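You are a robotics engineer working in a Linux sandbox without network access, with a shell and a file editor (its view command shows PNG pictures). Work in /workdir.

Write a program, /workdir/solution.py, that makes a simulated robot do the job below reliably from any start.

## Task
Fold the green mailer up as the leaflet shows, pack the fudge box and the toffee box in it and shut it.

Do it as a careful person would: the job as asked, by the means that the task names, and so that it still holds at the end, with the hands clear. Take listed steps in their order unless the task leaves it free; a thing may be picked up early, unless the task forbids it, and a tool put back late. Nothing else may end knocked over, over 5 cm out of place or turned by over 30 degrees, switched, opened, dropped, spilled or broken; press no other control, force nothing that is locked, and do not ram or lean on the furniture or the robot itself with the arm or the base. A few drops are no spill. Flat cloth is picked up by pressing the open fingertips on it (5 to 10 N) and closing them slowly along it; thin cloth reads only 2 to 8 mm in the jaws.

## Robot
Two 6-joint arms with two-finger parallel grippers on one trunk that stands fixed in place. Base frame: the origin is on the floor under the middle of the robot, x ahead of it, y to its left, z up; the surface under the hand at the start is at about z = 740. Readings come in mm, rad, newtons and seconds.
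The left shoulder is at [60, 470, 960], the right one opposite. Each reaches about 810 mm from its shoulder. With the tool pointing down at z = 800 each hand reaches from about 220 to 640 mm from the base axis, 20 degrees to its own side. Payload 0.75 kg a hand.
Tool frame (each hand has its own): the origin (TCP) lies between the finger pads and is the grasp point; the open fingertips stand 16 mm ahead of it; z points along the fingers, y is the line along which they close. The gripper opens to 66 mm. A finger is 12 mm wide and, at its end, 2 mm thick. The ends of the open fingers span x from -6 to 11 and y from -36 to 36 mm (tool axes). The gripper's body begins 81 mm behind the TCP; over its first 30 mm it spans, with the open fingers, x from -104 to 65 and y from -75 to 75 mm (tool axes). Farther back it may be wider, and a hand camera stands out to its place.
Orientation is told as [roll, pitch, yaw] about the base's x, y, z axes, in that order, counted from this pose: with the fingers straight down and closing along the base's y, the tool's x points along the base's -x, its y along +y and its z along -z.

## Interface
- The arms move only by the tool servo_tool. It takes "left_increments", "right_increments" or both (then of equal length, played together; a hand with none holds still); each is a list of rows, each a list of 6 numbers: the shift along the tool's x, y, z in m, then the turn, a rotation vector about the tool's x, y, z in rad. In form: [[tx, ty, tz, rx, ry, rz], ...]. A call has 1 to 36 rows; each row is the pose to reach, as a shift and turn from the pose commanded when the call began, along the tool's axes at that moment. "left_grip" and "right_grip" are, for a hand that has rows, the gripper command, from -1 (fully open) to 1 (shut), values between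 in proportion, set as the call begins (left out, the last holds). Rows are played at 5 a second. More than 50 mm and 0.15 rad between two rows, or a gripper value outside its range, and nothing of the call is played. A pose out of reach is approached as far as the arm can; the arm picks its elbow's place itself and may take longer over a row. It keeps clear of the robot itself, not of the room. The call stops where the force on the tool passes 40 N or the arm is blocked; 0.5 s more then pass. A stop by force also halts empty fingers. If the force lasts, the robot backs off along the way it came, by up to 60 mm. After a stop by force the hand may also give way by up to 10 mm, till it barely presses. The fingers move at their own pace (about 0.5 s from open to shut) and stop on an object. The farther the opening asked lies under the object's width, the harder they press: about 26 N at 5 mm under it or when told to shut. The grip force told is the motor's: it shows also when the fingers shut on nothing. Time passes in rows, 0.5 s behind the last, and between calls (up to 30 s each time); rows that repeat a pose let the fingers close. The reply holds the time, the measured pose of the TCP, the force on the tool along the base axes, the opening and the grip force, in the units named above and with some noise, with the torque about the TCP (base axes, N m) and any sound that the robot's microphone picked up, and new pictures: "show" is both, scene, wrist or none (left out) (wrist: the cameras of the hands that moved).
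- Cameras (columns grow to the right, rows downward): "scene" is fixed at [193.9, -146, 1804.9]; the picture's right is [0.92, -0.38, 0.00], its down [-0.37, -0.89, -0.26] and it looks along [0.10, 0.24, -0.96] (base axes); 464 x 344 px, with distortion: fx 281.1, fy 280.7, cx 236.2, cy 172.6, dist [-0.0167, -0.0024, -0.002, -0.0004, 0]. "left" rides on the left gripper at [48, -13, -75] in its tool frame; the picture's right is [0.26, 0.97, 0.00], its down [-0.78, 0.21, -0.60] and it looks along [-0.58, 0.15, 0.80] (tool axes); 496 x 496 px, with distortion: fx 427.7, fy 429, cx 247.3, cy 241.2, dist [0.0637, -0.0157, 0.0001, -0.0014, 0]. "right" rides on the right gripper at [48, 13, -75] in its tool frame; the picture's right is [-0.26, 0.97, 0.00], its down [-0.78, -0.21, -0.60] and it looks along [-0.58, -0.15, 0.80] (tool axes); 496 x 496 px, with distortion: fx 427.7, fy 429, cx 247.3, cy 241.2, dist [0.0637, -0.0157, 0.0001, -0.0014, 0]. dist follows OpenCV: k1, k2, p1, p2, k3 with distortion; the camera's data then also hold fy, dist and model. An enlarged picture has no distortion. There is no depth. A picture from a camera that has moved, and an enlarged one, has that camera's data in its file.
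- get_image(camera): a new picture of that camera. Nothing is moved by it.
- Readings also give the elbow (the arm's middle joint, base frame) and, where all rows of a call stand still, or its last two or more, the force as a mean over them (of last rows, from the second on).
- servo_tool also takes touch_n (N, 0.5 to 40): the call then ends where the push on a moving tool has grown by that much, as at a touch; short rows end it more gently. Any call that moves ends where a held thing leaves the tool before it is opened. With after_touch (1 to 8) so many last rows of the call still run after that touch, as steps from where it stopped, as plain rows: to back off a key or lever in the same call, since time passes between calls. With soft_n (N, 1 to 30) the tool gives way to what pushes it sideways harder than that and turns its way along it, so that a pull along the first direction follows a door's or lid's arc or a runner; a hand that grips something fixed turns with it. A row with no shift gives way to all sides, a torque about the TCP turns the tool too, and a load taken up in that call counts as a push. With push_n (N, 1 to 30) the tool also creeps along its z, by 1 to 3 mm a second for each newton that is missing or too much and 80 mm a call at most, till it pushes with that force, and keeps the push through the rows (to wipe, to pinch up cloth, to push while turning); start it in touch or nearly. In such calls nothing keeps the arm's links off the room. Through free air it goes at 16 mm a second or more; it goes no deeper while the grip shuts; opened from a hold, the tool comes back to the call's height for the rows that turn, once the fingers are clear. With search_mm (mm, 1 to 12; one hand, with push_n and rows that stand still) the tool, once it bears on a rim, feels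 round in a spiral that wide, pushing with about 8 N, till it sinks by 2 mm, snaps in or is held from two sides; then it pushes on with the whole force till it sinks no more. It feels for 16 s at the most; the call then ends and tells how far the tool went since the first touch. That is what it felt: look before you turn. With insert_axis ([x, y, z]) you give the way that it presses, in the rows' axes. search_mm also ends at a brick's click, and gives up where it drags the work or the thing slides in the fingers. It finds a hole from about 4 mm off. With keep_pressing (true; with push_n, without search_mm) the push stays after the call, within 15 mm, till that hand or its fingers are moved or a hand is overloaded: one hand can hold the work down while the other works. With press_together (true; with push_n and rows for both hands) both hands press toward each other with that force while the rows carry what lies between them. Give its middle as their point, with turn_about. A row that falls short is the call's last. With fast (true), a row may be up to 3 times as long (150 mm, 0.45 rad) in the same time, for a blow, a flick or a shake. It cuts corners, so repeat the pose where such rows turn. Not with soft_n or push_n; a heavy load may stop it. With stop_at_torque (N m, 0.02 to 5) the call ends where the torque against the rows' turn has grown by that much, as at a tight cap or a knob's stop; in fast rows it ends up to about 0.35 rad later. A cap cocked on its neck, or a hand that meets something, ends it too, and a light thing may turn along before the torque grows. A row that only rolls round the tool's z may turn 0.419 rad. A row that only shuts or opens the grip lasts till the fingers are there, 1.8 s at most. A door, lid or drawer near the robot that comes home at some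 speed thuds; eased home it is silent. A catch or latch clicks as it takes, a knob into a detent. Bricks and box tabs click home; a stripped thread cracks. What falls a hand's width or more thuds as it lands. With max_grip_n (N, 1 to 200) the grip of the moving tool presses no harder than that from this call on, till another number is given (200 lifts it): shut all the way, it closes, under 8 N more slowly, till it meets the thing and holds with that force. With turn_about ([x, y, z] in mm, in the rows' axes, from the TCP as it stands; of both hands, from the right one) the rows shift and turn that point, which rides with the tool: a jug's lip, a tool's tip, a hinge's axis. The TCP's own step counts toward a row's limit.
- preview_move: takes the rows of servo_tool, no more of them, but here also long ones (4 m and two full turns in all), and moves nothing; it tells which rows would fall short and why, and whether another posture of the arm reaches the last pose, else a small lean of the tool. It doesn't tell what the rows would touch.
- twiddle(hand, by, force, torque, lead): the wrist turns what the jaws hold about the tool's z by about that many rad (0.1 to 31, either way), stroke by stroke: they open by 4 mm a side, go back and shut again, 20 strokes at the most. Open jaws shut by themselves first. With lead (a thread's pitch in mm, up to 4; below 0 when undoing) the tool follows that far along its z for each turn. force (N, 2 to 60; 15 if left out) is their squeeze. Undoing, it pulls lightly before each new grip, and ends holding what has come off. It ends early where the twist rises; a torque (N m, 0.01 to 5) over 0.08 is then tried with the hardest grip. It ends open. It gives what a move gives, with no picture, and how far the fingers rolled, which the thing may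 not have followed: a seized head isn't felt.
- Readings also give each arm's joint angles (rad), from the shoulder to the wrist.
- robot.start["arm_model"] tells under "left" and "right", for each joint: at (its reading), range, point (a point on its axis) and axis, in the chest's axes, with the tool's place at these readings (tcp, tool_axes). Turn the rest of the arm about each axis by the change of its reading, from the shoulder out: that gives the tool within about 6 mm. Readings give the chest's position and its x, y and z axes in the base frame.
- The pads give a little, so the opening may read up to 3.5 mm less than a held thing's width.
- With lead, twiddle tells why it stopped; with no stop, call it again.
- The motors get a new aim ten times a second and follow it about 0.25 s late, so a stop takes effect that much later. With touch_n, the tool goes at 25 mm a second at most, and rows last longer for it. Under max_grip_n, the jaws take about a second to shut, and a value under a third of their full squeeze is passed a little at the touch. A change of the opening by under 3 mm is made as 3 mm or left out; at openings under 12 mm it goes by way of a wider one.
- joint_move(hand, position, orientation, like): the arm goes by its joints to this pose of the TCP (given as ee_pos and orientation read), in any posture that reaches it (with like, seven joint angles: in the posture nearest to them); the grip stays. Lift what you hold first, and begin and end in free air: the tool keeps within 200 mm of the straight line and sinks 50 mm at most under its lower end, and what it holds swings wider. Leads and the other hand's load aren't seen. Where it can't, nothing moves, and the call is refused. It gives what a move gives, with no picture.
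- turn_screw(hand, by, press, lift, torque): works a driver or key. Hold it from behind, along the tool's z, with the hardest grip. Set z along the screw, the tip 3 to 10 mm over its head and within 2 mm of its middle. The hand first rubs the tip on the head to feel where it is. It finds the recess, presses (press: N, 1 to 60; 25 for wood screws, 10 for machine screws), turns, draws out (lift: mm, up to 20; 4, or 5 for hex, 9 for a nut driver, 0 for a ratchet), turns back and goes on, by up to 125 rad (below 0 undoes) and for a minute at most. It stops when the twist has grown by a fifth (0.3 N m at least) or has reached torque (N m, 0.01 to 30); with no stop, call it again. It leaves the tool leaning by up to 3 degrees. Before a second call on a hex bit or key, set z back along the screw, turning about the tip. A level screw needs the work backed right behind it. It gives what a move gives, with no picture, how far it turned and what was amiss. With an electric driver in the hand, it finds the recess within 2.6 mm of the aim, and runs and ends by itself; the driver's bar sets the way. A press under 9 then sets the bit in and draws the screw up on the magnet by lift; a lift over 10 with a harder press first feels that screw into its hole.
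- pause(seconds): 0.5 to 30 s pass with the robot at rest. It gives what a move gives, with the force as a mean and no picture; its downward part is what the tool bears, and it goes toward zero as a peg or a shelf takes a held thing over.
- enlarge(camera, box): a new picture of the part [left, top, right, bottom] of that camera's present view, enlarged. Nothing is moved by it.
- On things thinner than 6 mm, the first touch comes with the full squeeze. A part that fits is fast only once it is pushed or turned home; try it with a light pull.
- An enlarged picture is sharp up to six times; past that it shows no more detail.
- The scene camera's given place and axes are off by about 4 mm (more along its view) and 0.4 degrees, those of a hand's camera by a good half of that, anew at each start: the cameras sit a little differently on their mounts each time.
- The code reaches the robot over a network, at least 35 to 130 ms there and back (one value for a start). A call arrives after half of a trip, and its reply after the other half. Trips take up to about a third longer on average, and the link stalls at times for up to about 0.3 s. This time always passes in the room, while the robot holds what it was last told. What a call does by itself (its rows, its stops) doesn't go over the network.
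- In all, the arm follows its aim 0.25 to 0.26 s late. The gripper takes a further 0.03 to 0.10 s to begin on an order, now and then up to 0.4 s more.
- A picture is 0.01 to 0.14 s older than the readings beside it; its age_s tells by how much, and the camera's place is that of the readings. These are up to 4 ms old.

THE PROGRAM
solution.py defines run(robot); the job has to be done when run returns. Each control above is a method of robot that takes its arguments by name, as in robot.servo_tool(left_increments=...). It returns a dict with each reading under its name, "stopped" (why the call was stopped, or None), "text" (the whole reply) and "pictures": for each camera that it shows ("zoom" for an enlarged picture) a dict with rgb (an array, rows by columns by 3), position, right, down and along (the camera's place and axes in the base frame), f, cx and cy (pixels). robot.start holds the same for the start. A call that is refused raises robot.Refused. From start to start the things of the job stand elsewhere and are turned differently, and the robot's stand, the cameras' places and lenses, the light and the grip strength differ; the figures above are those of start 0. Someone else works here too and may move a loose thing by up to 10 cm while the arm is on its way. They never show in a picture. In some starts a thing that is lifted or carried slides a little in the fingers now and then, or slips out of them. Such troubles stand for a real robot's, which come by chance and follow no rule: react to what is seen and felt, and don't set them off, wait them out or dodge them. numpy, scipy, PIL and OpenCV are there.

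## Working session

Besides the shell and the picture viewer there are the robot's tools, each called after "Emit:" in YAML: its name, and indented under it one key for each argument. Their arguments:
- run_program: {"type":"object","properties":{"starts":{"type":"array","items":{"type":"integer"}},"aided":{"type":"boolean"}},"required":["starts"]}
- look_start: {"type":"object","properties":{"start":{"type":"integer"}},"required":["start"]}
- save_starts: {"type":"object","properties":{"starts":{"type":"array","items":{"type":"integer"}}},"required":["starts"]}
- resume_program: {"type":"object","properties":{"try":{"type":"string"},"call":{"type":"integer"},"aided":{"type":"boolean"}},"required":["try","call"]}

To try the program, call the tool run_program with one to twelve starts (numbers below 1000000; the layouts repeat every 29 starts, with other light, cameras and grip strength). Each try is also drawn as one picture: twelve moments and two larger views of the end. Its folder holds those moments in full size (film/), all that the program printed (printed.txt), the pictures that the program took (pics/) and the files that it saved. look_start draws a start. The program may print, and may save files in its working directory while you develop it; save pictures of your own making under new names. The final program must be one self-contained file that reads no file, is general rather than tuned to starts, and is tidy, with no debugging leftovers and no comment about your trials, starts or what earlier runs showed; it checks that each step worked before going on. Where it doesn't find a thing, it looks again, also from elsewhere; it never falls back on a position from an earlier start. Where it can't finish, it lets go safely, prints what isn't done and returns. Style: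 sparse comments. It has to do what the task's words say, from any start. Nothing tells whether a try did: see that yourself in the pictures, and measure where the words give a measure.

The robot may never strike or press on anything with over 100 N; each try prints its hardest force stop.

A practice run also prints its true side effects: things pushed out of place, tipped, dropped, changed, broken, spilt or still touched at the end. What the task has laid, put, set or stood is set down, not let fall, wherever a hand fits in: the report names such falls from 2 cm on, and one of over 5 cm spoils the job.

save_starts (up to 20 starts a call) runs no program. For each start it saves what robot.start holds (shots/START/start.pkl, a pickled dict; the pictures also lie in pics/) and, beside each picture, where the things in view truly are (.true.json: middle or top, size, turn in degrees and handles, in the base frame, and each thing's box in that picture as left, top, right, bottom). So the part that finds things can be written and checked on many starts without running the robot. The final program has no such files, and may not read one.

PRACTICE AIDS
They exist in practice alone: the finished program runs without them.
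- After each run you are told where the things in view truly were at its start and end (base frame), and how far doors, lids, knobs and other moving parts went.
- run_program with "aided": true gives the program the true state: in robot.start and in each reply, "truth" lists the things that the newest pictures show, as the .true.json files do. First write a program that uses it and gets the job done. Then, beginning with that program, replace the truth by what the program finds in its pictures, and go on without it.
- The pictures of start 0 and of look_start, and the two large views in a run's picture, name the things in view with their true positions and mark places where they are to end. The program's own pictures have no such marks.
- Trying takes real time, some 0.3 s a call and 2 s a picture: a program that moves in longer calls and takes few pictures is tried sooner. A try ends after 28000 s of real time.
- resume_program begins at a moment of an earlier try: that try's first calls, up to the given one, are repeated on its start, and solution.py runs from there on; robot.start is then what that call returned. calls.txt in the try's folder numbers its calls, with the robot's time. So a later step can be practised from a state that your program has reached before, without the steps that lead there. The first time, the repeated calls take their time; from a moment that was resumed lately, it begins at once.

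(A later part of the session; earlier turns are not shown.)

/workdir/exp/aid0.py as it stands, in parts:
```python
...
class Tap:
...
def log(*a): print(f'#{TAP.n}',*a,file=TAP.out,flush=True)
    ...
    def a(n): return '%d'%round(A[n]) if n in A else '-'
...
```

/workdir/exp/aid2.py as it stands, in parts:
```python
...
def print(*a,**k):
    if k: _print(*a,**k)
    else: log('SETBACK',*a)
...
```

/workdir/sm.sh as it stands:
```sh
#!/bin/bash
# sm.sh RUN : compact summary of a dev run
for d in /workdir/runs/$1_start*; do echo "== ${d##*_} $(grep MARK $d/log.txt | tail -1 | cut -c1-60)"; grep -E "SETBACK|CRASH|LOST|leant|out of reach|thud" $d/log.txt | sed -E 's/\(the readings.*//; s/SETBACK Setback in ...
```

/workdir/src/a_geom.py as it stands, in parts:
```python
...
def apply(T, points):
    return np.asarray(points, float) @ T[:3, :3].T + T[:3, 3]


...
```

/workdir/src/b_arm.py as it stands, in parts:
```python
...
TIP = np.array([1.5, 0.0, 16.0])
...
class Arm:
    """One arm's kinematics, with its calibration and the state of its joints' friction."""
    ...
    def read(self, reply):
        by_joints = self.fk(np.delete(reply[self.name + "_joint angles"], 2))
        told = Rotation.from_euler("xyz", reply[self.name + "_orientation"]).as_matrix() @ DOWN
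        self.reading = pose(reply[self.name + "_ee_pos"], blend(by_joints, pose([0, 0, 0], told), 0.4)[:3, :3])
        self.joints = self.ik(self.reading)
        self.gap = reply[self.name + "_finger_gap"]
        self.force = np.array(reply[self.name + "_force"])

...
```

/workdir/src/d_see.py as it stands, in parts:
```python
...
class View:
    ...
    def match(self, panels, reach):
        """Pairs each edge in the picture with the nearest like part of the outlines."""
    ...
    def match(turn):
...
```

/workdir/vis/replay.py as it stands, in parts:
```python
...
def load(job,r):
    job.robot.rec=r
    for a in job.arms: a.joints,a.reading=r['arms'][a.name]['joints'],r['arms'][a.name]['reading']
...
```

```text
truly, parts that move: green mailer right front ear turns from 90 (shut) to 0 (open) degrees: -0 at the start, -18.4 to 147.6 on the way, 89.6 at the end; green mailer front wall turns from 90 (shut) to 0 (open) degrees: 0 at the start, 0 to 143.1 on the way, 89.2 at the end; green mailer right outer wall turns from 90 (shut) to 0 (open) degrees: 0 at the start, 0 to 90.3 on the way, 89.6 at the end; green mailer right wall top turns from 90 (shut) to 0 (open) degrees: 0 at the start, 0 to 100.1 on the way, 83.5 at the end; green mailer right inner wall turns from 90 (shut) to 0 (open) degrees: 0 at the start, 0 to 110.3 on the way, 95.9 at the end; green mailer right back ear turns from 90 (shut) to 0 (open) degrees: 0 at the start, -13.8 to 142.2 on the way, 89.6 at the end; green mailer left inner wall turns from 90 (shut) to 0 (open) degrees: 0 at the start, 0 to 109.6 on the way, 98.9 at the end; green mailer left wall top turns from 90 (shut) to 0 (open) degrees: 0 at the start, 0 to 101.9 on the way, 80.4 at the end
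done

start 37: the program ran to its end; ended at 1142 s after 623 calls; force stops 0; side effects: none; picture: runs/075_start37/film.png
truly, at the start (base frame, mm): green mailer middle [367.0, 125.0, 741.0], turned -62.0 degrees; fudge box middle [431.0, 474.0, 751.0], turned 80.0 degrees; green mailer inside top [371.0, 127.0, 743.0], turned -62.0 degrees; toffee box middle [434.0, -263.0, 750.0], turned -15.0 degrees; green mailer right front ear middle [342.0, -41.0, 741.0], turned to -0.0 degrees (shut 90.0, open 0.0); green mailer front wall middle [278.0, 78.0, 741.0], turned to 0.0 degrees (shut 90.0, open 0.0); green mailer left lid wing middle [488.0, 328.0, 741.0], turned to 0.0 degrees (shut 90.0, open 0.0); green mailer left back ear middle [392.0, 291.0, 741.0], turned to 0.0 degrees (shut 90.0, open 0.0); green mailer right outer wall middle [434.0, -1.0, 741.0], turned to 0.0 degrees (shut 90.0, open 0.0); green mailer right wall top middle [452.0, -35.0, 741.0], turned to 0.0 degrees (shut 90.0, open 0.0); green mailer right inner wall middle [469.0, -68.0, 741.0], turned to 0.0 degrees (shut 90.0, open 0.0); green mailer lid middle [544.0, 219.0, 741.0], turned to 0.0 degrees (shut 90.0, open 0.0); green mailer back wall middle [457.0, 172.0, 741.0], turned to -0.0 degrees (shut 90.0, open 0.0); green mailer left outer wall middle [300.0, 252.0, 741.0], turned to 0.0 degrees (shut 90.0, open 0.0); green mailer left wall top middle [283.0, 285.0, 741.0], turned to 0.0 degrees (shut 90.0, open 0.0); green mailer left inner wall middle [265.0, 318.0, 741.0], turned to 0.0 degrees (shut 90.0, open 0.0)
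truly, at the end (base frame, mm): green mailer middle [390.0, 8.0, 741.0], turned -88.0 degrees; green mailer left wall top middle [387.0, 113.0, 811.0], turned to 82.4 degrees (shut 90.0, open 0.0); green mailer right wall top middle [394.0, -97.0, 810.0], turned to 92.5 degrees (shut 90.0, open 0.0); green mailer left outer wall middle [387.0, 117.0, 776.0], turned to 89.7 degrees (shut 90.0, open 0.0); green mailer left inner wall middle [387.0, 110.0, 777.0], turned to 97.0 degrees (shut 90.0, open 0.0); green mailer left lid wing middle [387.0, 103.0, 782.0], turned to 93.9 degrees (shut 90.0, open 0.0); green mailer right outer wall middle [394.0, -100.0, 776.0], turned to 89.6 degrees (shut 90.0, open 0.0); green mailer right front ear middle [357.0, -98.0, 775.0], turned to 89.6 degrees (shut 90.0, open 0.0); green mailer right inner wall middle [394.0, -93.0, 776.0], turned to 86.9 degrees (shut 90.0, open 0.0); green mailer right lid wing middle [393.0, -87.0, 782.0], turned to 93.4 degrees (shut 90.0, open 0.0); green mailer lid middle [390.0, 8.0, 808.0], turned to 90.9 degrees (shut 90.0, open 0.0); green mailer tuck flap middle [326.0, 6.0, 775.0], turned to 88.7 degrees (shut 90.0, open 0.0); green mailer front wall middle [323.0, 6.0, 776.0], turned to 89.2 degrees (shut 90.0, open 0.0); green mailer back wall middle [456.0, 10.0, 776.0], turned to 91.1 degrees (shut 90.0, open 0.0)
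truly, parts that move: green mailer right front ear turns from 90 (shut) to 0 (open) degrees: -0 at the start, -23 to 148.2 on the way, 89.6 at the end; green mailer front wall turns from 90 (shut) to 0 (open) degrees: 0 at the start, 0 to 144.8 on the way, 89.2 at the end; green mailer left lid wing turns from 90 (shut) to 0 (open) degrees: 0 at the start, -10.8 to 157.7 on the way, 93.9 at the end; green mailer left back ear turns from 90 (shut) to 0 (open) degrees: 0 at the start, -30.5 to 142.8 on the way, 89.6 at the end; green mailer right outer wall turns from 90 (shut) to 0 (open) degrees: 0 at the start, 0 to 90.3 on the way, 89.6 at the end; green mailer right wall top turns from 90 (shut) to 0 (open) degrees: 0 at the start, 0 to 100.3 on the way, 92.5 at the end; green mailer right inner wall turns from 90 (shut) to 0 (open) degrees: 0 at the start, 0 to 99.3 on the way, 86.9 at the end; green mailer lid turns from 90 (shut) to 0 (open) degrees: 0 at the start, -50.5 to 90.9 on the way, 90.9 at the end
done

start 31: the program ran to its end; ended at 1072 s after 570 calls; force stops 0; side effects: none; picture: runs/075_start31/film.png
truly, at the start (base frame, mm): green mailer middle [235.0, 51.0, 741.0], turned -83.0 degrees; fudge box middle [277.0, 442.0, 751.0], turned 49.0 degrees; green mailer inside top [239.0, 51.0, 743.0], turned -83.0 degrees; toffee box middle [271.0, -287.0, 750.0], turned 92.0 degrees; green mailer right back ear middle [351.0, -71.0, 741.0], turned to 0.0 degrees (shut 90.0, open 0.0); green mailer right outer wall middle [253.0, -91.0, 741.0], turned to 0.0 degrees (shut 90.0, open 0.0); green mailer right lid wing middle [450.0, -47.0, 741.0], turned to 0.0 degrees (shut 90.0, open 0.0); green mailer right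 wall top middle [257.0, -129.0, 741.0], turned to 0.0 degrees (shut 90.0, open 0.0); green mailer back wall middle [336.0, 63.0, 741.0], turned to -0.0 degrees (shut 90.0, open 0.0); green mailer left lid wing middle [420.0, 198.0, 741.0], turned to 0.0 degrees (shut 90.0, open 0.0); green mailer right inner wall middle [262.0, -166.0, 741.0], turned to 0.0 degrees (shut 90.0, open 0.0); green mailer left back ear middle [318.0, 197.0, 741.0], turned to 0.0 degrees (shut 90.0, open 0.0); green mailer lid middle [434.0, 75.0, 741.0], turned to 0.0 degrees (shut 90.0, open 0.0); green mailer left inner wall middle [208.0, 267.0, 741.0], turned to 0.0 degrees (shut 90.0, open 0.0); green mailer left wall top middle [213.0, 230.0, 741.0], turned to 0.0 degrees (shut 90.0, open 0.0); green mailer left outer wall middle [218.0, 193.0, 741.0], turned to 0.0 degrees (shut 90.0, open 0.0)
truly, at the end (base frame, mm): green mailer middle [381.0, 7.0, 741.0], turned -89.0 degrees; green mailer left wall top middle [379.0, 112.0, 811.0], turned to 87.9 degrees (shut 90.0, open 0.0); green mailer right wall top middle [383.0, -98.0, 810.0], turned to 91.2 degrees (shut 90.0, open 0.0); green mailer left outer wall middle [379.0, 116.0, 776.0], turned to 89.6 degrees (shut 90.0, open 0.0); green mailer left inner wall middle [379.0, 109.0, 777.0], turned to 91.5 degrees (shut 90.0, open 0.0); green mailer left lid wing middle [380.0, 102.0, 782.0], turned to 94.1 degrees (shut 90.0, open 0.0); green mailer right outer wall middle [383.0, -101.0, 776.0], turned to 89.6 degrees (shut 90.0, open 0.0); green mailer right inner wall middle [383.0, -94.0, 776.0], turned to 88.2 degrees (shut 90.0, open 0.0); green mailer right lid wing middle [383.0, -89.0, 782.0], turned to 92.6 degrees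 (shut 90.0, open 0.0); green mailer lid middle [381.0, 7.0, 808.0], turned to 90.9 degrees (shut 90.0, open 0.0); green mailer tuck flap middle [317.0, 6.0, 775.0], turned to 88.7 degrees (shut 90.0, open 0.0); green mailer front wall middle [314.0, 6.0, 776.0], turned to 89.2 degrees (shut 90.0, open 0.0); green mailer back wall middle [447.0, 8.0, 776.0], turned to 91.1 degrees (shut 90.0, open 0.0); mailer leaflet middle [751.0, 162.0, 873.0], turned -101.0 degrees
truly, parts that move: green mailer right back ear turns from 90 (shut) to 0 (open) degrees: 0 at the start, -12.4 to 145.5 on the way, 89.6 at the end; green mailer right outer wall turns from 90 (shut) to 0 (open) degrees: 0 at the start, 0 to 90.4 on the way, 89.6 at the end; green mailer right lid wing turns from 90 (shut) to 0 (open) degrees: 0 at the start, 0 to 156.2 on the way, 92.6 at the end; green mailer right wall top turns from 90 (shut) to 0 (open) degrees: 0 at the start, 0 to 102 on the way, 91.2 at the end; green mailer back wall turns from 90 (shut) to 0 (open) degrees: -0 at the start, -0 to 115.4 on the way, 91.1 at the end; green mailer left lid wing turns from 90 (shut) to 0 (open) degrees: 0 at the start, -12.7 to 158.4 on the way, 94.1 at the end; green mailer right inner wall turns from 90 (shut) to 0 (open) degrees: 0 at the start, 0 to 105.4 on the way, 88.2 at the end; green mailer left back ear turns from 90 (shut) to 0 (open) degrees: 0 at the start, -27 to 143.8 on the way, 89.6 at the end
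done

start 32: the program ran to its end; ended at 1116 s after 597 calls; force stops 0; side effects: none; picture: runs/075_start32/film.png
truly, at the start (base frame, mm): green mailer middle [274.0, -132.0, 741.0], turned -100.0 degrees; fudge box middle [345.0, 338.0, 751.0], turned 135.0 degrees; green mailer inside top [277.0, -132.0, 743.0], turned -100.0 degrees; toffee box middle [345.0, -375.0, 750.0], turned -67.0 degrees; green mailer left outer wall middle [298.0, 9.0, 741.0], turned to 0.0 degrees (shut 90.0, open 0.0); green mailer left wall top middle [304.0, 47.0, 741.0], turned to 0.0 degrees (shut 90.0, open 0.0); green mailer left inner wall middle [311.0, 83.0, 741.0], turned to 0.0 degrees (shut 90.0, open 0.0); green mailer left front ear middle [198.0, 18.0, 741.0], turned to -0.0 degrees (shut 90.0, open 0.0); green mailer left back ear middle [395.0, -16.0, 741.0], turned to 0.0 degrees (shut 90.0, open 0.0); green mailer right back ear middle [349.0, -282.0, 741.0], turned to 0.0 degrees (shut 90.0, open 0.0); green mailer right lid wing middle [451.0, -287.0, 741.0], turned to 0.0 degrees (shut 90.0, open 0.0); green mailer right inner wall middle [236.0, -347.0, 741.0], turned to 0.0 degrees (shut 90.0, open 0.0); green mailer right wall top middle [243.0, -310.0, 741.0], turned to 0.0 degrees (shut 90.0, open 0.0); green mailer front wall middle [174.0, -114.0, 741.0], turned to 0.0 degrees (shut 90.0, open 0.0); green mailer right outer wall middle [249.0, -273.0, 741.0], turned to 0.0 degrees (shut 90.0, open 0.0); green mailer back wall middle [373.0, -149.0, 741.0], turned to -0.0 degrees (shut 90.0, open 0.0)
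truly, at the end (base frame, mm): green mailer middle [390.0, 15.0, 741.0], turned -88.0 degrees; green mailer left wall top middle [387.0, 120.0, 811.0], turned to 84.9 degrees (shut 90.0, open 0.0); green mailer right wall top middle [394.0, -91.0, 811.0], turned to 90.0 degrees (shut 90.0, open 0.0); green mailer left outer wall middle [387.0, 123.0, 776.0], turned to 89.6 degrees (shut 90.0, open 0.0); green mailer left front ear middle [350.0, 118.0, 775.0], turned to 89.6 degrees (shut 90.0, open 0.0); green mailer left inner wall middle [387.0, 116.0, 777.0], turned to 94.5 degrees (shut 90.0, open 0.0); green mailer left lid wing middle [387.0, 111.0, 782.0], turned to 90.5 degrees (shut 90.0, open 0.0); green mailer right front ear middle [357.0, -92.0, 775.0], turned to 89.6 degrees (shut 90.0, open 0.0); green mailer right outer wall middle [394.0, -94.0, 776.0], turned to 89.6 degrees (shut 90.0, open 0.0); green mailer right inner wall middle [394.0, -87.0, 776.0], turned to 89.4 degrees (shut 90.0, open 0.0); green mailer right lid wing middle [394.0, -80.0, 782.0], turned to 94.8 degrees (shut 90.0, open 0.0); green mailer lid middle [391.0, 15.0, 808.0], turned to 90.9 degrees (shut 90.0, open 0.0); green mailer front wall middle [324.0, 12.0, 776.0], turned to 89.2 degrees (shut 90.0, open 0.0); green mailer tuck flap middle [327.0, 12.0, 775.0], turned to 88.7 degrees (shut 90.0, open 0.0); green mailer back wall middle [456.0, 17.0, 776.0], turned to 91.1 degrees (shut 90.0, open 0.0)
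truly, parts that move: green mailer left outer wall turns from 90 (shut) to 0 (open) degrees: 0 at the start, 0 to 90.3 on the way, 89.6 at the end; green mailer left wall top turns from 90 (shut) to 0 (open) degrees: 0 at the start, 0 to 101.3 on the way, 84.9 at the end; green mailer left inner wall turns from 90 (shut) to 0 (open) degrees: 0 at the start, 0 to 98.5 on the way, 94.5 at the end; green mailer left front ear turns from 90 (shut) to 0 (open) degrees: -0 at the start, -17.6 to 147.6 on the way, 89.6 at the end; green mailer left back ear turns from 90 (shut) to 0 (open) degrees: 0 at the start, -28.5 to 142.7 on the way, 89.6 at the end; green mailer right back ear turns from 90 (shut) to 0 (open) degrees: 0 at the start, -13.5 to 146.4 on the way, 89.6 at the end; green mailer right lid wing turns from 90 (shut) to 0 (open) degrees: 0 at the start, 0 to 159.3 on the way, 94.8 at the end; green mailer right inner wall turns from 90 (shut) to 0 (open) degrees: 0 at the start, 0 to 110.5 on the way, 89.4 at the end
done

start 34: the program ran to its end; ended at 1075 s after 580 calls; force stops 0; side effects: none; picture: runs/075_start34/film.png
truly, at the start (base frame, mm): green mailer middle [284.0, 39.0, 741.0], turned -69.0 degrees; fudge box middle [330.0, 423.0, 751.0], turned 38.0 degrees; green mailer inside top [287.0, 41.0, 743.0], turned -69.0 degrees; toffee box middle [368.0, -279.0, 750.0], turned -144.0 degrees; green mailer right outer wall middle [336.0, -94.0, 741.0], turned to 0.0 degrees (shut 90.0, open 0.0); green mailer right front ear middle [240.0, -123.0, 741.0], turned to -0.0 degrees (shut 90.0, open 0.0); green mailer left back ear middle [327.0, 201.0, 741.0], turned to 0.0 degrees (shut 90.0, open 0.0); green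 mailer right wall top middle [350.0, -129.0, 741.0], turned to 0.0 degrees (shut 90.0, open 0.0); green mailer front wall middle [190.0, 2.0, 741.0], turned to 0.0 degrees (shut 90.0, open 0.0); green mailer left lid wing middle [426.0, 227.0, 741.0], turned to 0.0 degrees (shut 90.0, open 0.0); green mailer right inner wall middle [363.0, -164.0, 741.0], turned to 0.0 degrees (shut 90.0, open 0.0); green mailer left wall top middle [218.0, 208.0, 741.0], turned to 0.0 degrees (shut 90.0, open 0.0); green mailer left inner wall middle [204.0, 242.0, 741.0], turned to 0.0 degrees (shut 90.0, open 0.0); green mailer right back ear middle [426.0, -50.0, 741.0], turned to 0.0 degrees (shut 90.0, open 0.0); green mailer left outer wall middle [231.0, 172.0, 741.0], turned to 0.0 degrees (shut 90.0, open 0.0); green mailer back wall middle [378.0, 76.0, 741.0], turned to -0.0 degrees (shut 90.0, open 0.0)
truly, at the end (base frame, mm): green mailer middle [384.0, 0.0, 741.0], turned -91.0 degrees; green mailer left wall top middle [385.0, 105.0, 811.0], turned to 83.0 degrees (shut 90.0, open 0.0); green mailer right wall top middle [382.0, -105.0, 810.0], turned to 91.7 degrees (shut 90.0, open 0.0); green mailer left outer wall middle [385.0, 108.0, 776.0], turned to 89.6 degrees (shut 90.0, open 0.0); green mailer right outer wall middle [382.0, -109.0, 776.0], turned to 89.6 degrees (shut 90.0, open 0.0); green mailer left inner wall middle [385.0, 101.0, 777.0], turned to 96.4 degrees (shut 90.0, open 0.0); green mailer left lid wing middle [385.0, 96.0, 782.0], turned to 91.1 degrees (shut 90.0, open 0.0); green mailer right inner wall middle [382.0, -102.0, 776.0], turned to 87.7 degrees (shut 90.0, open 0.0); green mailer right lid wing middle [382.0, -96.0, 782.0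], turned to 93.6 degrees (shut 90.0, open 0.0); green mailer lid middle [384.0, 0.0, 808.0], turned to 90.9 degrees (shut 90.0, open 0.0); green mailer front wall middle [317.0, 1.0, 776.0], turned to 89.2 degrees (shut 90.0, open 0.0); green mailer tuck flap middle [320.0, 1.0, 775.0], turned to 88.7 degrees (shut 90.0, open 0.0); green mailer back wall middle [449.0, -1.0, 776.0], turned to 91.1 degrees (shut 90.0, open 0.0); mailer leaflet middle [769.0, 188.0, 873.0], turned -86.0 degrees
truly, parts that move: green mailer right outer wall turns from 90 (shut) to 0 (open) degrees: 0 at the start, 0 to 90.4 on the way, 89.6 at the end; green mailer right front ear turns from 90 (shut) to 0 (open) degrees: -0 at the start, -23.8 to 148.1 on the way, 89.6 at the end; green mailer left back ear turns from 90 (shut) to 0 (open) degrees: 0 at the start, -30.7 to 141.2 on the way, 89.6 at the end; green mailer right wall top turns from 90 (shut) to 0 (open) degrees: 0 at the start, 0 to 101.9 on the way, 91.7 at the end; green mailer front wall turns from 90 (shut) to 0 (open) degrees: 0 at the start, 0 to 145.1 on the way, 89.2 at the end; green mailer left lid wing turns from 90 (shut) to 0 (open) degrees: 0 at the start, -11.4 to 158.4 on the way, 91.1 at the end; green mailer right inner wall turns from 90 (shut) to 0 (open) degrees: 0 at the start, 0 to 110.3 on the way, 87.7 at the end; green mailer left wall top turns from 90 (shut) to 0 (open) degrees: 0 at the start, 0 to 104.6 on the way, 83 at the end
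done

start 45: the program ran to its end; ended at 1037 s after 555 calls; force stops 0; side effects: none; picture: runs/075_start45/film.png
truly, at the start (base frame, mm): green mailer middle [292.0, -4.0, 741.0], turned -86.0 degrees; fudge box middle [381.0, 320.0, 751.0], turned -11.0 degrees; green mailer inside top [296.0, -3.0, 743.0], turned -86.0 degrees; toffee box middle [325.0, -384.0, 750.0], turned -127.0 degrees; green mailer left back ear middle [383.0, 137.0, 741.0], turned to 0.0 degrees (shut 90.0, open 0.0); green mailer left wall top middle [280.0, 177.0, 741.0], turned to 0.0 degrees (shut 90.0, open 0.0); green mailer left outer wall middle [283.0, 139.0, 741.0], turned to 0.0 degrees (shut 90.0, open 0.0); green mailer left lid wing middle [485.0, 132.0, 741.0], turned to 0.0 degrees (shut 90.0, open 0.0); green mailer left inner wall middle [278.0, 214.0, 741.0], turned to 0.0 degrees (shut 90.0, open 0.0); green mailer back wall middle [392.0, 3.0, 741.0], turned to -0.0 degrees (shut 90.0, open 0.0); green mailer right inner wall middle [305.0, -221.0, 741.0], turned to 0.0 degrees (shut 90.0, open 0.0); green mailer right back ear middle [399.0, -132.0, 741.0], turned to 0.0 degrees (shut 90.0, open 0.0); green mailer lid middle [492.0, 9.0, 741.0], turned to 0.0 degrees (shut 90.0, open 0.0); green mailer right wall top middle [303.0, -184.0, 741.0], turned to 0.0 degrees (shut 90.0, open 0.0); green mailer left front ear middle [184.0, 125.0, 741.0], turned to -0.0 degrees (shut 90.0, open 0.0); green mailer right outer wall middle [300.0, -146.0, 741.0], turned to 0.0 degrees (shut 90.0, open 0.0)
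truly, at the end (base frame, mm): green mailer middle [386.0, 3.0, 741.0], turned -90.0 degrees; green mailer left wall top middle [387.0, 108.0, 811.0], turned to 82.0 degrees (shut 90.0, open 0.0); green mailer right wall top middle [385.0, -102.0, 811.0], turned to 82.3 degrees (shut 90.0, open 0.0); green mailer left outer wall middle [387.0, 111.0, 776.0], turned to 89.7 degrees (shut 90.0, open 0.0); green mailer left inner wall middle [387.0, 104.0, 777.0], turned to 97.4 degrees (shut 90.0, open 0.0); green mailer left lid wing middle [387.0, 100.0, 782.0], turned to 90.4 degrees (shut 90.0, open 0.0); green mailer right outer wall middle [385.0, -106.0, 776.0], turned to 89.7 degrees (shut 90.0, open 0.0); green mailer right front ear middle [348.0, -102.0, 775.0], turned to 89.6 degrees (shut 90.0, open 0.0); green mailer right inner wall middle [385.0, -99.0, 777.0], turned to 97.1 degrees (shut 90.0, open 0.0); green mailer right lid wing middle [385.0, -94.0, 782.0], turned to 91.2 degrees (shut 90.0, open 0.0); green mailer lid middle [386.0, 3.0, 808.0], turned to 90.9 degrees (shut 90.0, open 0.0); green mailer front wall middle [319.0, 3.0, 776.0], turned to 89.2 degrees (shut 90.0, open 0.0); green mailer tuck flap middle [322.0, 3.0, 775.0], turned to 88.7 degrees (shut 90.0, open 0.0); green mailer back wall middle [452.0, 2.0, 776.0], turned to 91.1 degrees (shut 90.0, open 0.0)
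truly, parts that move: green mailer left back ear turns from 90 (shut) to 0 (open) degrees: 0 at the start, -28.7 to 142.7 on the way, 89.6 at the end; green mailer left wall top turns from 90 (shut) to 0 (open) degrees: 0 at the start, 0 to 102.2 on the way, 82 at the end; green mailer left outer wall turns from 90 (shut) to 0 (open) degrees: 0 at the start, 0 to 90 on the way, 89.7 at the end; green mailer left lid wing turns from 90 (shut) to 0 (open) degrees: 0 at the start, -10.5 to 158.5 on the way, 90.4 at the end; green mailer left inner wall turns from 90 (shut) to 0 (open) degrees: 0 at the start, 0 to 109.2 on the way, 97.4 at the end; green mailer back wall turns from 90 (shut) to 0 (open) degrees: -0 at the start, -0 to 114.9 on the way, 91.1 at the end; green mailer right inner wall turns from 90 (shut) to 0 (open) degrees: 0 at the start, 0 to 110.6 on the way, 97.1 at the end; green mailer right back ear turns from 90 (shut) to 0 (open) degrees: 0 at the start, -13.6 to 143.1 on the way, 89.6 at the end
done

start 29: the program ran to its end; ended at 1080 s after 590 calls; force stops 0; side effects: none; picture: runs/075_start29/film.png
truly, at the start (base frame, mm): green mailer middle [302.0, 195.0, 741.0], turned -84.0 degrees; fudge box middle [382.0, 494.0, 751.0], turned 18.0 degrees; green mailer inside top [306.0, 196.0, 743.0], turned -84.0 degrees; toffee box middle [359.0, -255.0, 750.0], turned -170.0 degrees; green mailer right wall top middle [320.0, 15.0, 741.0], turned to 0.0 degrees (shut 90.0, open 0.0); green mailer right outer wall middle [317.0, 53.0, 741.0], turned to 0.0 degrees (shut 90.0, open 0.0); green mailer right inner wall middle [324.0, -22.0, 741.0], turned to 0.0 degrees (shut 90.0, open 0.0); green mailer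 right front ear middle [217.0, 51.0, 741.0], turned to -0.0 degrees (shut 90.0, open 0.0); green mailer right back ear middle [415.0, 71.0, 741.0], turned to 0.0 degrees (shut 90.0, open 0.0); green mailer front wall middle [202.0, 185.0, 741.0], turned to 0.0 degrees (shut 90.0, open 0.0); green mailer back wall middle [403.0, 205.0, 741.0], turned to -0.0 degrees (shut 90.0, open 0.0); green mailer right lid wing middle [515.0, 93.0, 741.0], turned to 0.0 degrees (shut 90.0, open 0.0); green mailer left wall top middle [284.0, 375.0, 741.0], turned to 0.0 degrees (shut 90.0, open 0.0); green mailer left back ear middle [388.0, 340.0, 741.0], turned to 0.0 degrees (shut 90.0, open 0.0); green mailer left inner wall middle [281.0, 412.0, 741.0], turned to 0.0 degrees (shut 90.0, open 0.0); green mailer left outer wall middle [288.0, 338.0, 741.0], turned to 0.0 degrees (shut 90.0, open 0.0)
truly, at the end (base frame, mm): green mailer middle [381.0, 5.0, 741.0], turned -89.0 degrees; green mailer left wall top middle [380.0, 110.0, 811.0], turned to 82.8 degrees (shut 90.0, open 0.0); green mailer right wall top middle [382.0, -100.0, 811.0], turned to 85.5 degrees (shut 90.0, open 0.0); green mailer left outer wall middle [380.0, 114.0, 776.0], turned to 89.6 degrees (shut 90.0, open 0.0); green mailer left inner wall middle [380.0, 107.0, 777.0], turned to 96.5 degrees (shut 90.0, open 0.0); green mailer left lid wing middle [380.0, 101.0, 782.0], turned to 93.7 degrees (shut 90.0, open 0.0); green mailer right outer wall middle [382.0, -103.0, 776.0], turned to 89.6 degrees (shut 90.0, open 0.0); green mailer right front ear middle [345.0, -100.0, 775.0], turned to 89.6 degrees (shut 90.0, open 0.0); green mailer right inner wall middle [382.0, -96.0, 777.0], turned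 to 93.9 degrees (shut 90.0, open 0.0); green mailer right lid wing middle [382.0, -90.0, 782.0], turned to 92.7 degrees (shut 90.0, open 0.0); green mailer lid middle [381.0, 5.0, 808.0], turned to 90.9 degrees (shut 90.0, open 0.0); green mailer tuck flap middle [317.0, 5.0, 775.0], turned to 88.7 degrees (shut 90.0, open 0.0); green mailer front wall middle [314.0, 5.0, 776.0], turned to 89.2 degrees (shut 90.0, open 0.0); green mailer back wall middle [447.0, 6.0, 776.0], turned to 91.1 degrees (shut 90.0, open 0.0)
truly, parts that move: green mailer right wall top turns from 90 (shut) to 0 (open) degrees: 0 at the start, 0 to 102 on the way, 85.5 at the end; green mailer right outer wall turns from 90 (shut) to 0 (open) degrees: 0 at the start, 0 to 90.3 on the way, 89.6 at the end; green mailer right inner wall turns from 90 (shut) to 0 (open) degrees: 0 at the start, 0 to 109.1 on the way, 93.9 at the end; green mailer right front ear turns from 90 (shut) to 0 (open) degrees: -0 at the start, -26.5 to 148 on the way, 89.6 at the end; green mailer right back ear turns from 90 (shut) to 0 (open) degrees: 0 at the start, -12.7 to 144.2 on the way, 89.6 at the end; green mailer front wall turns from 90 (shut) to 0 (open) degrees: 0 at the start, 0 to 146 on the way, 89.2 at the end; green mailer back wall turns from 90 (shut) to 0 (open) degrees: -0 at the start, -0 to 115.3 on the way, 91.1 at the end; green mailer right lid wing turns from 90 (shut) to 0 (open) degrees: 0 at the start, 0 to 156.3 on the way, 92.7 at the end
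done

start 33: the program ran to its end; ended at 1093 s after 605 calls; force stops 0; side effects: none; picture: runs/075_start33/film.png
truly, at the start (base frame, mm): green mailer middle [366.0, 144.0, 741.0], turned -69.0 degrees; fudge box middle [427.0, 391.0, 751.0], turned 7.0 degrees; green mailer inside top [370.0, 146.0, 743.0], turned -69.0 degrees; toffee box middle [373.0, -355.0, 750.0], turned 71.0 degrees; green mailer left back ear middle [410.0, 306.0, 741.0], turned to 0.0 degrees (shut 90.0, open 0.0); green mailer left lid wing middle [509.0, 332.0, 741.0], turned to 0.0 degrees (shut 90.0, open 0.0); green mailer right front ear middle [322.0, -18.0, 741.0], turned to -0.0 degrees (shut 90.0, open 0.0); green mailer right inner wall middle [445.0, -59.0, 741.0], turned to 0.0 degrees (shut 90.0, open 0.0); green mailer right wall top middle [432.0, -24.0, 741.0], turned to 0.0 degrees (shut 90.0, open 0.0); green mailer left inner wall middle [287.0, 347.0, 741.0], turned to 0.0 degrees (shut 90.0, open 0.0); green mailer left wall top middle [300.0, 313.0, 741.0], turned to 0.0 degrees (shut 90.0, open 0.0); green mailer right outer wall middle [418.0, 11.0, 741.0], turned to 0.0 degrees (shut 90.0, open 0.0); green mailer left outer wall middle [314.0, 277.0, 741.0], turned to 0.0 degrees (shut 90.0, open 0.0); green mailer back wall middle [460.0, 181.0, 741.0], turned to -0.0 degrees (shut 90.0, open 0.0); green mailer lid middle [553.0, 217.0, 741.0], turned to 0.0 degrees (shut 90.0, open 0.0); green mailer front wall middle [272.0, 108.0, 741.0], turned to 0.0 degrees (shut 90.0, open 0.0)
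truly, at the end (base frame, mm): green mailer middle [389.0, 5.0, 741.0], turned -90.0 degrees; green mailer left wall top middle [390.0, 110.0, 811.0], turned to 84.4 degrees (shut 90.0, open 0.0); green mailer right wall top middle [389.0, -100.0, 811.0], turned to 84.7 degrees (shut 90.0, open 0.0); green mailer left outer wall middle [390.0, 114.0, 776.0], turned to 89.6 degrees (shut 90.0, open 0.0); green mailer left inner wall middle [390.0, 106.0, 777.0], turned to 95.0 degrees (shut 90.0, open 0.0); green mailer left lid wing middle [390.0, 101.0, 782.0], turned to 93.0 degrees (shut 90.0, open 0.0); green mailer right outer wall middle [389.0, -104.0, 776.0], turned to 89.6 degrees (shut 90.0, open 0.0); green mailer right front ear middle [352.0, -100.0, 775.0], turned to 89.6 degrees (shut 90.0, open 0.0); green mailer right inner wall middle [389.0, -96.0, 777.0], turned to 94.7 degrees (shut 90.0, open 0.0); green mailer right lid wing middle [389.0, -92.0, 782.0], turned to 89.2 degrees (shut 90.0, open 0.0); green mailer lid middle [390.0, 5.0, 808.0], turned to 90.9 degrees (shut 90.0, open 0.0); green mailer front wall middle [322.0, 5.0, 776.0], turned to 89.2 degrees (shut 90.0, open 0.0); green mailer tuck flap middle [325.0, 5.0, 775.0], turned to 88.7 degrees (shut 90.0, open 0.0); green mailer back wall middle [455.0, 5.0, 776.0], turned to 91.1 degrees (shut 90.0, open 0.0)
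truly, parts that move: green mailer left back ear turns from 90 (shut) to 0 (open) degrees: 0 at the start, -29.2 to 141 on the way, 89.6 at the end; green mailer left lid wing turns from 90 (shut) to 0 (open) degrees: 0 at the start, -11.6 to 156.5 on the way, 93 at the end; green mailer right front ear turns from 90 (shut) to 0 (open) degrees: -0 at the start, -21.4 to 147.3 on the way, 89.6 at the end; green mailer right inner wall turns from 90 (shut) to 0 (open) degrees: 0 at the start, -0.1 to 110.3 on the way, 94.7 at the end; green mailer right wall top turns from 90 (shut) to 0 (open) degrees: 0 at the start, 0 to 102.3 on the way, 84.7 at the end; green mailer left inner wall turns from 90 (shut) to 0 (open) degrees: 0 at the start, 0 to 109.9 on the way, 95 at the end; green mailer left wall top turns from 90 (shut) to 0 (open) degrees: 0 at the start, 0 to 103.7 on the way, 84.4 at the end; green mailer right outer wall turns from 90 (shut) to 0 (open) degrees: 0 at the start, 0 to 90.2 on the way, 89.6 at the end
done

start 35: the program ran to its end; ended at 1132 s after 604 calls; force stops 0; side effects: none; picture: runs/075_start35/film.png
truly, at the start (base frame, mm): green mailer middle [283.0, -124.0, 741.0], turned -105.0 degrees; fudge box middle [380.0, 322.0, 751.0], turned 128.0 degrees; green mailer inside top [287.0, -125.0, 743.0], turned -105.0 degrees; toffee box middle [341.0, -426.0, 750.0], turned -58.0 degrees; green mailer right lid wing middle [447.0, -294.0, 741.0], turned to 0.0 degrees (shut 90.0, open 0.0); green mailer left outer wall middle [319.0, 14.0, 741.0], turned to 0.0 degrees (shut 90.0, open 0.0); green mailer left wall top middle [329.0, 51.0, 741.0], turned to 0.0 degrees (shut 90.0, open 0.0); green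 mailer left inner wall middle [338.0, 87.0, 741.0], turned to 0.0 degrees (shut 90.0, open 0.0); green mailer left back ear middle [414.0, -19.0, 741.0], turned to 0.0 degrees (shut 90.0, open 0.0); green mailer right back ear middle [345.0, -280.0, 741.0], turned to 0.0 degrees (shut 90.0, open 0.0); green mailer left front ear middle [221.0, 32.0, 741.0], turned to -0.0 degrees (shut 90.0, open 0.0); green mailer back wall middle [381.0, -150.0, 741.0], turned to -0.0 degrees (shut 90.0, open 0.0); green mailer right inner wall middle [228.0, -335.0, 741.0], turned to 0.0 degrees (shut 90.0, open 0.0); green mailer left lid wing middle [509.0, -56.0, 741.0], turned to 0.0 degrees (shut 90.0, open 0.0); green mailer right wall top middle [237.0, -299.0, 741.0], turned to 0.0 degrees (shut 90.0, open 0.0); green mailer front wall middle [185.0, -98.0, 741.0], turned to 0.0 degrees (shut 90.0, open 0.0)
truly, at the end (base frame, mm): green mailer middle [387.0, 16.0, 741.0], turned -88.0 degrees; green mailer left wall top middle [383.0, 121.0, 811.0], turned to 80.8 degrees (shut 90.0, open 0.0); green mailer left outer wall middle [383.0, 124.0, 776.0], turned to 89.7 degrees (shut 90.0, open 0.0); green mailer right wall top middle [391.0, -89.0, 811.0], turned to 80.3 degrees (shut 90.0, open 0.0); green mailer left inner wall middle [383.0, 117.0, 778.0], turned to 98.5 degrees (shut 90.0, open 0.0); green mailer left lid wing middle [384.0, 111.0, 782.0], turned to 93.0 degrees (shut 90.0, open 0.0); green mailer right outer wall middle [391.0, -93.0, 776.0], turned to 89.7 degrees (shut 90.0, open 0.0); green mailer right front ear middle [354.0, -91.0, 775.0], turned to 89.6 degrees (shut 90.0, open 0.0); green mailer right inner wall middle [391.0, -86.0, 778.0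], turned to 99.0 degrees (shut 90.0, open 0.0); green mailer right lid wing middle [390.0, -81.0, 782.0], turned to 90.7 degrees (shut 90.0, open 0.0); green mailer lid middle [387.0, 16.0, 808.0], turned to 90.9 degrees (shut 90.0, open 0.0); green mailer front wall middle [320.0, 13.0, 776.0], turned to 89.2 degrees (shut 90.0, open 0.0); green mailer tuck flap middle [323.0, 13.0, 775.0], turned to 88.7 degrees (shut 90.0, open 0.0); green mailer back wall middle [453.0, 18.0, 776.0], turned to 91.1 degrees (shut 90.0, open 0.0)
truly, parts that move: green mailer right lid wing turns from 90 (shut) to 0 (open) degrees: 0 at the start, 0 to 154.7 on the way, 90.7 at the end; green mailer left outer wall turns from 90 (shut) to 0 (open) degrees: 0 at the start, -0.5 to 90.4 on the way, 89.7 at the end; green mailer left wall top turns from 90 (shut) to 0 (open) degrees: 0 at the start, 0 to 99.9 on the way, 80.8 at the end; green mailer left inner wall turns from 90 (shut) to 0 (open) degrees: 0 at the start, 0 to 110.4 on the way, 98.5 at the end; green mailer left back ear turns from 90 (shut) to 0 (open) degrees: 0 at the start, -27.8 to 142.6 on the way, 89.6 at the end; green mailer right back ear turns from 90 (shut) to 0 (open) degrees: 0 at the start, -13 to 144.1 on the way, 89.6 at the end; green mailer left front ear turns from 90 (shut) to 0 (open) degrees: -0 at the start, -14.5 to 147.9 on the way, 89.6 at the end; green mailer back wall turns from 90 (shut) to 0 (open) degrees: -0 at the start, -0 to 114.7 on the way, 91.1 at the end
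done

start 36: the program ran to its end; ended at 1102 s after 611 calls; force stops 0; side effects: none; picture: runs/075_start36/film.png
truly, at the start (base frame, mm): green mailer middle [291.0, -87.0, 741.0], turned -57.0 degrees; fudge box middle [352.0, 307.0, 751.0], turned 127.0 degrees; green mailer inside top [294.0, -85.0, 743.0], turned -57.0 degrees; toffee box middle [355.0, -395.0, 750.0], turned -116.0 degrees; green mailer right inner wall middle [409.0, -271.0, 741.0], turned to 0.0 degrees (shut 90.0, open 0.0); green mailer left back ear middle [302.0, 80.0, 741.0], turned to 0.0 degrees (shut 90.0, open 0.0); green mailer right wall top middle [389.0, -240.0, 741.0], turned to 0.0 degrees (shut 90.0, open 0.0); green mailer left lid wing middle [394.0, 125.0, 741.0], turned to 0.0 degrees (shut 90.0, open 0.0); green mailer back wall middle [376.0, -33.0, 741.0], turned to -0.0 degrees (shut 90.0, open 0.0); green mailer lid middle [460.0, 21.0, 741.0], turned to 0.0 degrees (shut 90.0, open 0.0); green mailer right outer wall middle [368.0, -208.0, 741.0], turned to 0.0 degrees (shut 90.0, open 0.0); green mailer left outer wall middle [214.0, 33.0, 741.0], turned to 0.0 degrees (shut 90.0, open 0.0); green mailer left wall top middle [193.0, 65.0, 741.0], turned to 0.0 degrees (shut 90.0, open 0.0); green mailer right back ear middle [448.0, -147.0, 741.0], turned to 0.0 degrees (shut 90.0, open 0.0); green mailer right front ear middle [280.0, -255.0, 741.0], turned to -0.0 degrees (shut 90.0, open 0.0); green mailer left inner wall middle [173.0, 96.0, 741.0], turned to 0.0 degrees (shut 90.0, open 0.0)
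truly, at the end (base frame, mm): green mailer middle [382.0, 4.0, 741.0], turned -89.0 degrees; green mailer left wall top middle [380.0, 109.0, 811.0], turned to 81.0 degrees (shut 90.0, open 0.0); green mailer right wall top middle [384.0, -101.0, 811.0], turned to 81.4 degrees (shut 90.0, open 0.0); green mailer left outer wall middle [380.0, 112.0, 776.0], turned to 89.7 degrees (shut 90.0, open 0.0); green mailer left inner wall middle [380.0, 105.0, 778.0], turned to 98.3 degrees (shut 90.0, open 0.0); green mailer left lid wing middle [380.0, 99.0, 782.0], turned to 93.2 degrees (shut 90.0, open 0.0); green mailer right outer wall middle [384.0, -105.0, 776.0], turned to 89.7 degrees (shut 90.0, open 0.0); green mailer right front ear middle [347.0, -102.0, 775.0], turned to 89.6 degrees (shut 90.0, open 0.0); green mailer right inner wall middle [384.0, -98.0, 778.0], turned to 97.9 degrees (shut 90.0, open 0.0); green mailer right lid wing middle [384.0, -92.0, 782.0], turned to 93.7 degrees (shut 90.0, open 0.0); green mailer lid middle [382.0, 4.0, 808.0], turned to 90.9 degrees (shut 90.0, open 0.0); green mailer tuck flap middle [318.0, 3.0, 775.0], turned to 88.7 degrees (shut 90.0, open 0.0); green mailer front wall middle [315.0, 3.0, 776.0], turned to 89.2 degrees (shut 90.0, open 0.0); green mailer back wall middle [448.0, 5.0, 776.0], turned to 91.1 degrees (shut 90.0, open 0.0)
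truly, parts that move: green mailer right inner wall turns from 90 (shut) to 0 (open) degrees: 0 at the start, 0 to 110.3 on the way, 97.9 at the end; green mailer left back ear turns from 90 (shut) to 0 (open) degrees: 0 at the start, -24.6 to 140.3 on the way, 89.6 at the end; green mailer right wall top turns from 90 (shut) to 0 (open) degrees: 0 at the start, 0 to 101.4 on the way, 81.4 at the end; green mailer left lid wing turns from 90 (shut) to 0 (open) degrees: 0 at the start, -11.2 to 156.6 on the way, 93.2 at the end; green mailer back wall turns from 90 (shut) to 0 (open) degrees: -0 at the start, -0 to 114.4 on the way, 91.1 at the end; green mailer lid turns from 90 (shut) to 0 (open) degrees: 0 at the start, -50.2 to 90.9 on the way, 90.9 at the end; green mailer right outer wall turns from 90 (shut) to 0 (open) degrees: 0 at the start, 0 to 90.3 on the way, 89.7 at the end; green mailer left outer wall turns from 90 (shut) to 0 (open) degrees: 0 at the start, -0.3 to 89.9 on the way, 89.7 at the end
done
```

```bash
cd /workdir && cp -r src old/src_075
./sm.sh 075; grep -E "(toffee|fudge) [lr] 80 " runs/075_start*/log.txt | sed -E 's/runs\/075_//; s/\/log.txt:#[0-9]+ +/ /; s/\[[^]]*\] -?[0-9]+ true \[[^]]*\]//' | paste - - | cut -c1-200; grep -hE " (220|110|8) 0\.[0-9]+ .*true" runs/075_start*/log.txt | awk '{k=$2" "$4; if(!(k in m)||$5<m[k])m[k]=$5} END{for(k in m)print k,m[k]}'; for d in runs/075_start*; do grep -oE "s[0-9]+,[0-9-]+,[0-9-]+" $d/log.txt | awk -F'[s,]' '$2>15&&$2<45' | uniq | tr '\n' ' '; echo; done
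```

```text
== start29 #590 MARK end t 1080 Fmax [15.0, 17.0]
#225 LOST left 5.9
== start30 #592 MARK end t 1146 Fmax [18.0, 16.0]
#90 LOST left 5.1
== start31 #570 MARK end t 1071 Fmax [15.0, 17.0]
== start32 #597 MARK end t 1115 Fmax [18.0, 22.0]
== start33 #605 MARK end t 1093 Fmax [16.0, 18.0]
== start34 #580 MARK end t 1074 Fmax [18.0, 17.0]
== start35 #604 MARK end t 1131 Fmax [15.0, 20.0]
== start36 #611 MARK end t 1102 Fmax [14.0, 21.0]
== start37 #623 MARK end t 1142 Fmax [17.0, 15.0]
#219 LOST left 5.0
#434 LOST left 5.1
== start45 #555 MARK end t 1037 Fmax [17.0, 17.0]
== start85 #574 MARK end t 1062 Fmax [16.0, 15.0]
== start86 #555 MARK end t 1026 Fmax [14.0, 18.0]
start29 fudge l 80 0.68  -88.0 0 [31.5, 9.2]	start29 toffee r 80 0.71  -89.0 0 [-19.8, -15.8]
start30 fudge l 80 0.70  -88.0 0 [38.6, 8.4]	start30 toffee r 80 0.70  -89.0 0 [-17.7, -14.9]
start31 fudge l 80 0.66  -88.0 0 [33.8, 13.0]	start31 toffee r 80 0.68  91.0 0 [-19.8, -18.1]
start32 fudge l 80 0.67  92.0 0 [31.2, 12.1]	start32 toffee r 80 0.71  92.0 0 [-20.1, -21.4]
start33 fudge l 80 0.67  -89.0 0 [34.1, 12.0]	start33 toffee r 80 0.68  91.0 0 [-19.9, -20.2]
start34 fudge l 80 0.70  -88.0 0 [32.1, 13.1]	start34 toffee r 80 0.68  -89.0 0 [-18.9, -13.4]
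start35 fudge l 80 0.69  94.0 0 [31.1, 7.6]	start35 toffee r 80 0.68  93.0 0 [-18.4, -25.3]
start36 fudge l 80 0.67  91.0 0 [31.4, 9.0]	start36 toffee r 80 0.69  -90.0 0 [-20.3, -19.1]
start37 fudge l 80 0.66  -88.0 0 [28.4, 14.7]	start37 toffee r 80 0.71  93.0 0 [-20.3, -15.0]
start45 fudge l 80 0.68  -90.0 0 [32.4, 8.4]	start45 toffee r 80 0.70  -90.0 0 [-19.5, -19.9]
start85 fudge l 80 0.69  92.0 0 [33.1, 10.7]	start85 toffee r 80 0.70  92.0 0 [-18.6, -16.8]
start86 fudge l 80 0.70  -92.0 0 [33.3, 9.1]	start86 toffee r 80 0.71  -88.0 0 [-19.0, -14.9]
fudge 8 0.12
toffee 220 0.12
fudge 110 0.90
toffee 110 0.58
toffee 8 0.65
fudge 220 0.58
s27,50,3 s26,50,3 
s27,49,4 s27,50,3 
s26,50,4 s26,51,5 
s25,53,5 s26,50,4 
s25,50,4 s25,52,4 
s26,50,4 s24,51,4 
s24,50,8 s28,49,6 
s24,50,6 s26,48,5 
s27,49,5 s27,49,3 
s25,50,3 s26,50,6 
s26,50,3 s25,41,18 
s26,49,5 s26,51,3 
```

```bash
cd /workdir && python3 - <<'E'
import glob,re,numpy as np,collections
T=collections.defaultdict(list)
for d in sorted(glob.glob('runs/07[235]_start*')):
    for l in open(d+'/log.txt'):
        m=re.match(r'#(\d+) +(fudge|toffee) ([lr]) (\d+) ([\d.]+) \[([-\d.]+), ([-\d.]+)\] (-?\d+)(?: true \[([-\d.]+), ([-\d.]+))?',l)
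        if m:
            ok=m[9] and np.hypot(float(m[6])-float(m[9]),float(m[7])-float(m[10]))<20
            T[m[2],int(m[4]),bool(ok)].append((float(m[5]),d[5:].replace('_start','/'),m[1]))
for k,v in sorted(T.items()):
    v.sort(reverse=not k[2]); print(k,len(v),v[:5])
E
python3 - <<'E'
import pickle,glob,sys
for f in sorted(glob.glob('/workdir/src/[ab]_*.py')): exec(open(f).read())
for s_ in (29,30,37,31):
    f=open(f'/workdir/runs/075_start{s_}/states.pkl','rb'); out=[]
    try:
        while 1:
            s=pickle.load(f); a=Arm.__new__(Arm); a.__dict__.update(s['arms'][0])
            if 'left' not in s['holding']: out.append(f"{s['n']}:{','.join('%.0f'%x for x in a.tip-apply(a.goal,TIP))}")
    except EOFError: pass
    print(s_,*out)
E
```

```text
('fudge', 8, False) 5 [(0.27, '075/31', '41'), (0.27, '073/21', '43'), (0.18, '073/19', '45'), (0.12, '075/34', '48'), (0.12, '075/32', '507')]
('fudge', 8, True) 58 [(0.61, '075/85', '494'), (0.62, '072/2', '45'), (0.65, '073/26', '519'), (0.67, '073/13', '54'), (0.67, '073/23', '518')]
('fudge', 80, True) 34 [(0.63, '073/26', '536'), (0.65, '073/19', '476'), (0.65, '073/20', '457'), (0.66, '073/13', '516'), (0.66, '073/17', '497')]
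('fudge', 110, False) 1 [(0.98, '073/19', '41')]
('fudge', 110, True) 62 [(0.87, '072/10', '39'), (0.88, '073/12', '41'), (0.9, '073/19', '455'), (0.9, '075/45', '471'), (0.94, '072/18', '519')]
('fudge', 220, True) 41 [(0.56, '072/1', '42'), (0.56, '072/7', '37'), (0.58, '075/36', '37'), (0.61, '075/30', '41'), (0.69, '072/15', '26')]
('toffee', 8, False) 1 [(0.21, '073/13', '30')]
('toffee', 8, True) 69 [(0.65, '075/35', '28'), (0.66, '072/7', '28'), (0.66, '073/22', '31'), (0.66, '073/23', '33'), (0.67, '072/11', '30')]
('toffee', 80, True) 34 [(0.63, '072/0', '518'), (0.64, '072/6', '494'), (0.65, '072/15', '484'), (0.65, '072/2', '487'), (0.65, '073/23', '560')]
('toffee', 110, True) 74 [(0.54, '072/18', '490'), (0.58, '075/33', '29'), (0.73, '075/33', '26'), (0.75, '072/18', '487'), (0.82, '075/35', '26')]
('toffee', 220, False) 57 [(0.41, '072/1', '24'), (0.38, '075/37', '24'), (0.37, '073/22', '24'), (0.33, '072/0', '24'), (0.31, '075/30', '23')]
('toffee', 220, True) 45 [(0.22, '073/23', '24'), (0.34, '072/8', '24'), (0.38, '073/24', '24'), (0.43, '075/34', '24'), (0.48, '073/14', '24')]
29 0:0,0,0 21:1,2,-2 41:-0,0,-0 105:0,2,-3 193:1,-2,-5 224:2,2,-2 241:3,-2,3 253:3,-2,3 369:-1,-1,1 418:1,-1,-0 460:-1,-1,-1 479:-2,-1,2 529:-1,-0,1 554:0,-2,0 590:2,-2,1
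30 0:0,0,0 21:-2,2,-3 41:1,-0,-3 114:1,2,4 191:2,-1,0 223:3,1,-1 240:1,-1,-1 252:3,2,-2 368:2,-0,-3 417:5,-1,1 460:2,-0,-2 480:1,-1,1 530:0,-1,2 555:-0,1,-2 592:4,0,2
37 0:0,0,0 21:1,1,-1 42:-1,-0,-1 112:1,1,-0 186:1,-0,-1 218:2,2,-2 235:3,-2,3 247:4,-1,3 362:3,-2,4 430:3,-2,4 493:-0,-2,-3 512:-2,-2,-0 562:-1,1,0 587:1,0,-0 623:1,-1,1
31 0:0,0,0 21:-1,2,-1 56:-1,-1,-3 101:0,2,-1 175:-0,-1,-2 206:2,0,-3 223:0,1,-3 235:0,1,-2 349:2,1,-3 398:0,1,-3 441:0,-1,-5 460:-0,-1,-1 508:-1,0,-1 533:2,-1,-0 570:1,-0,0
```

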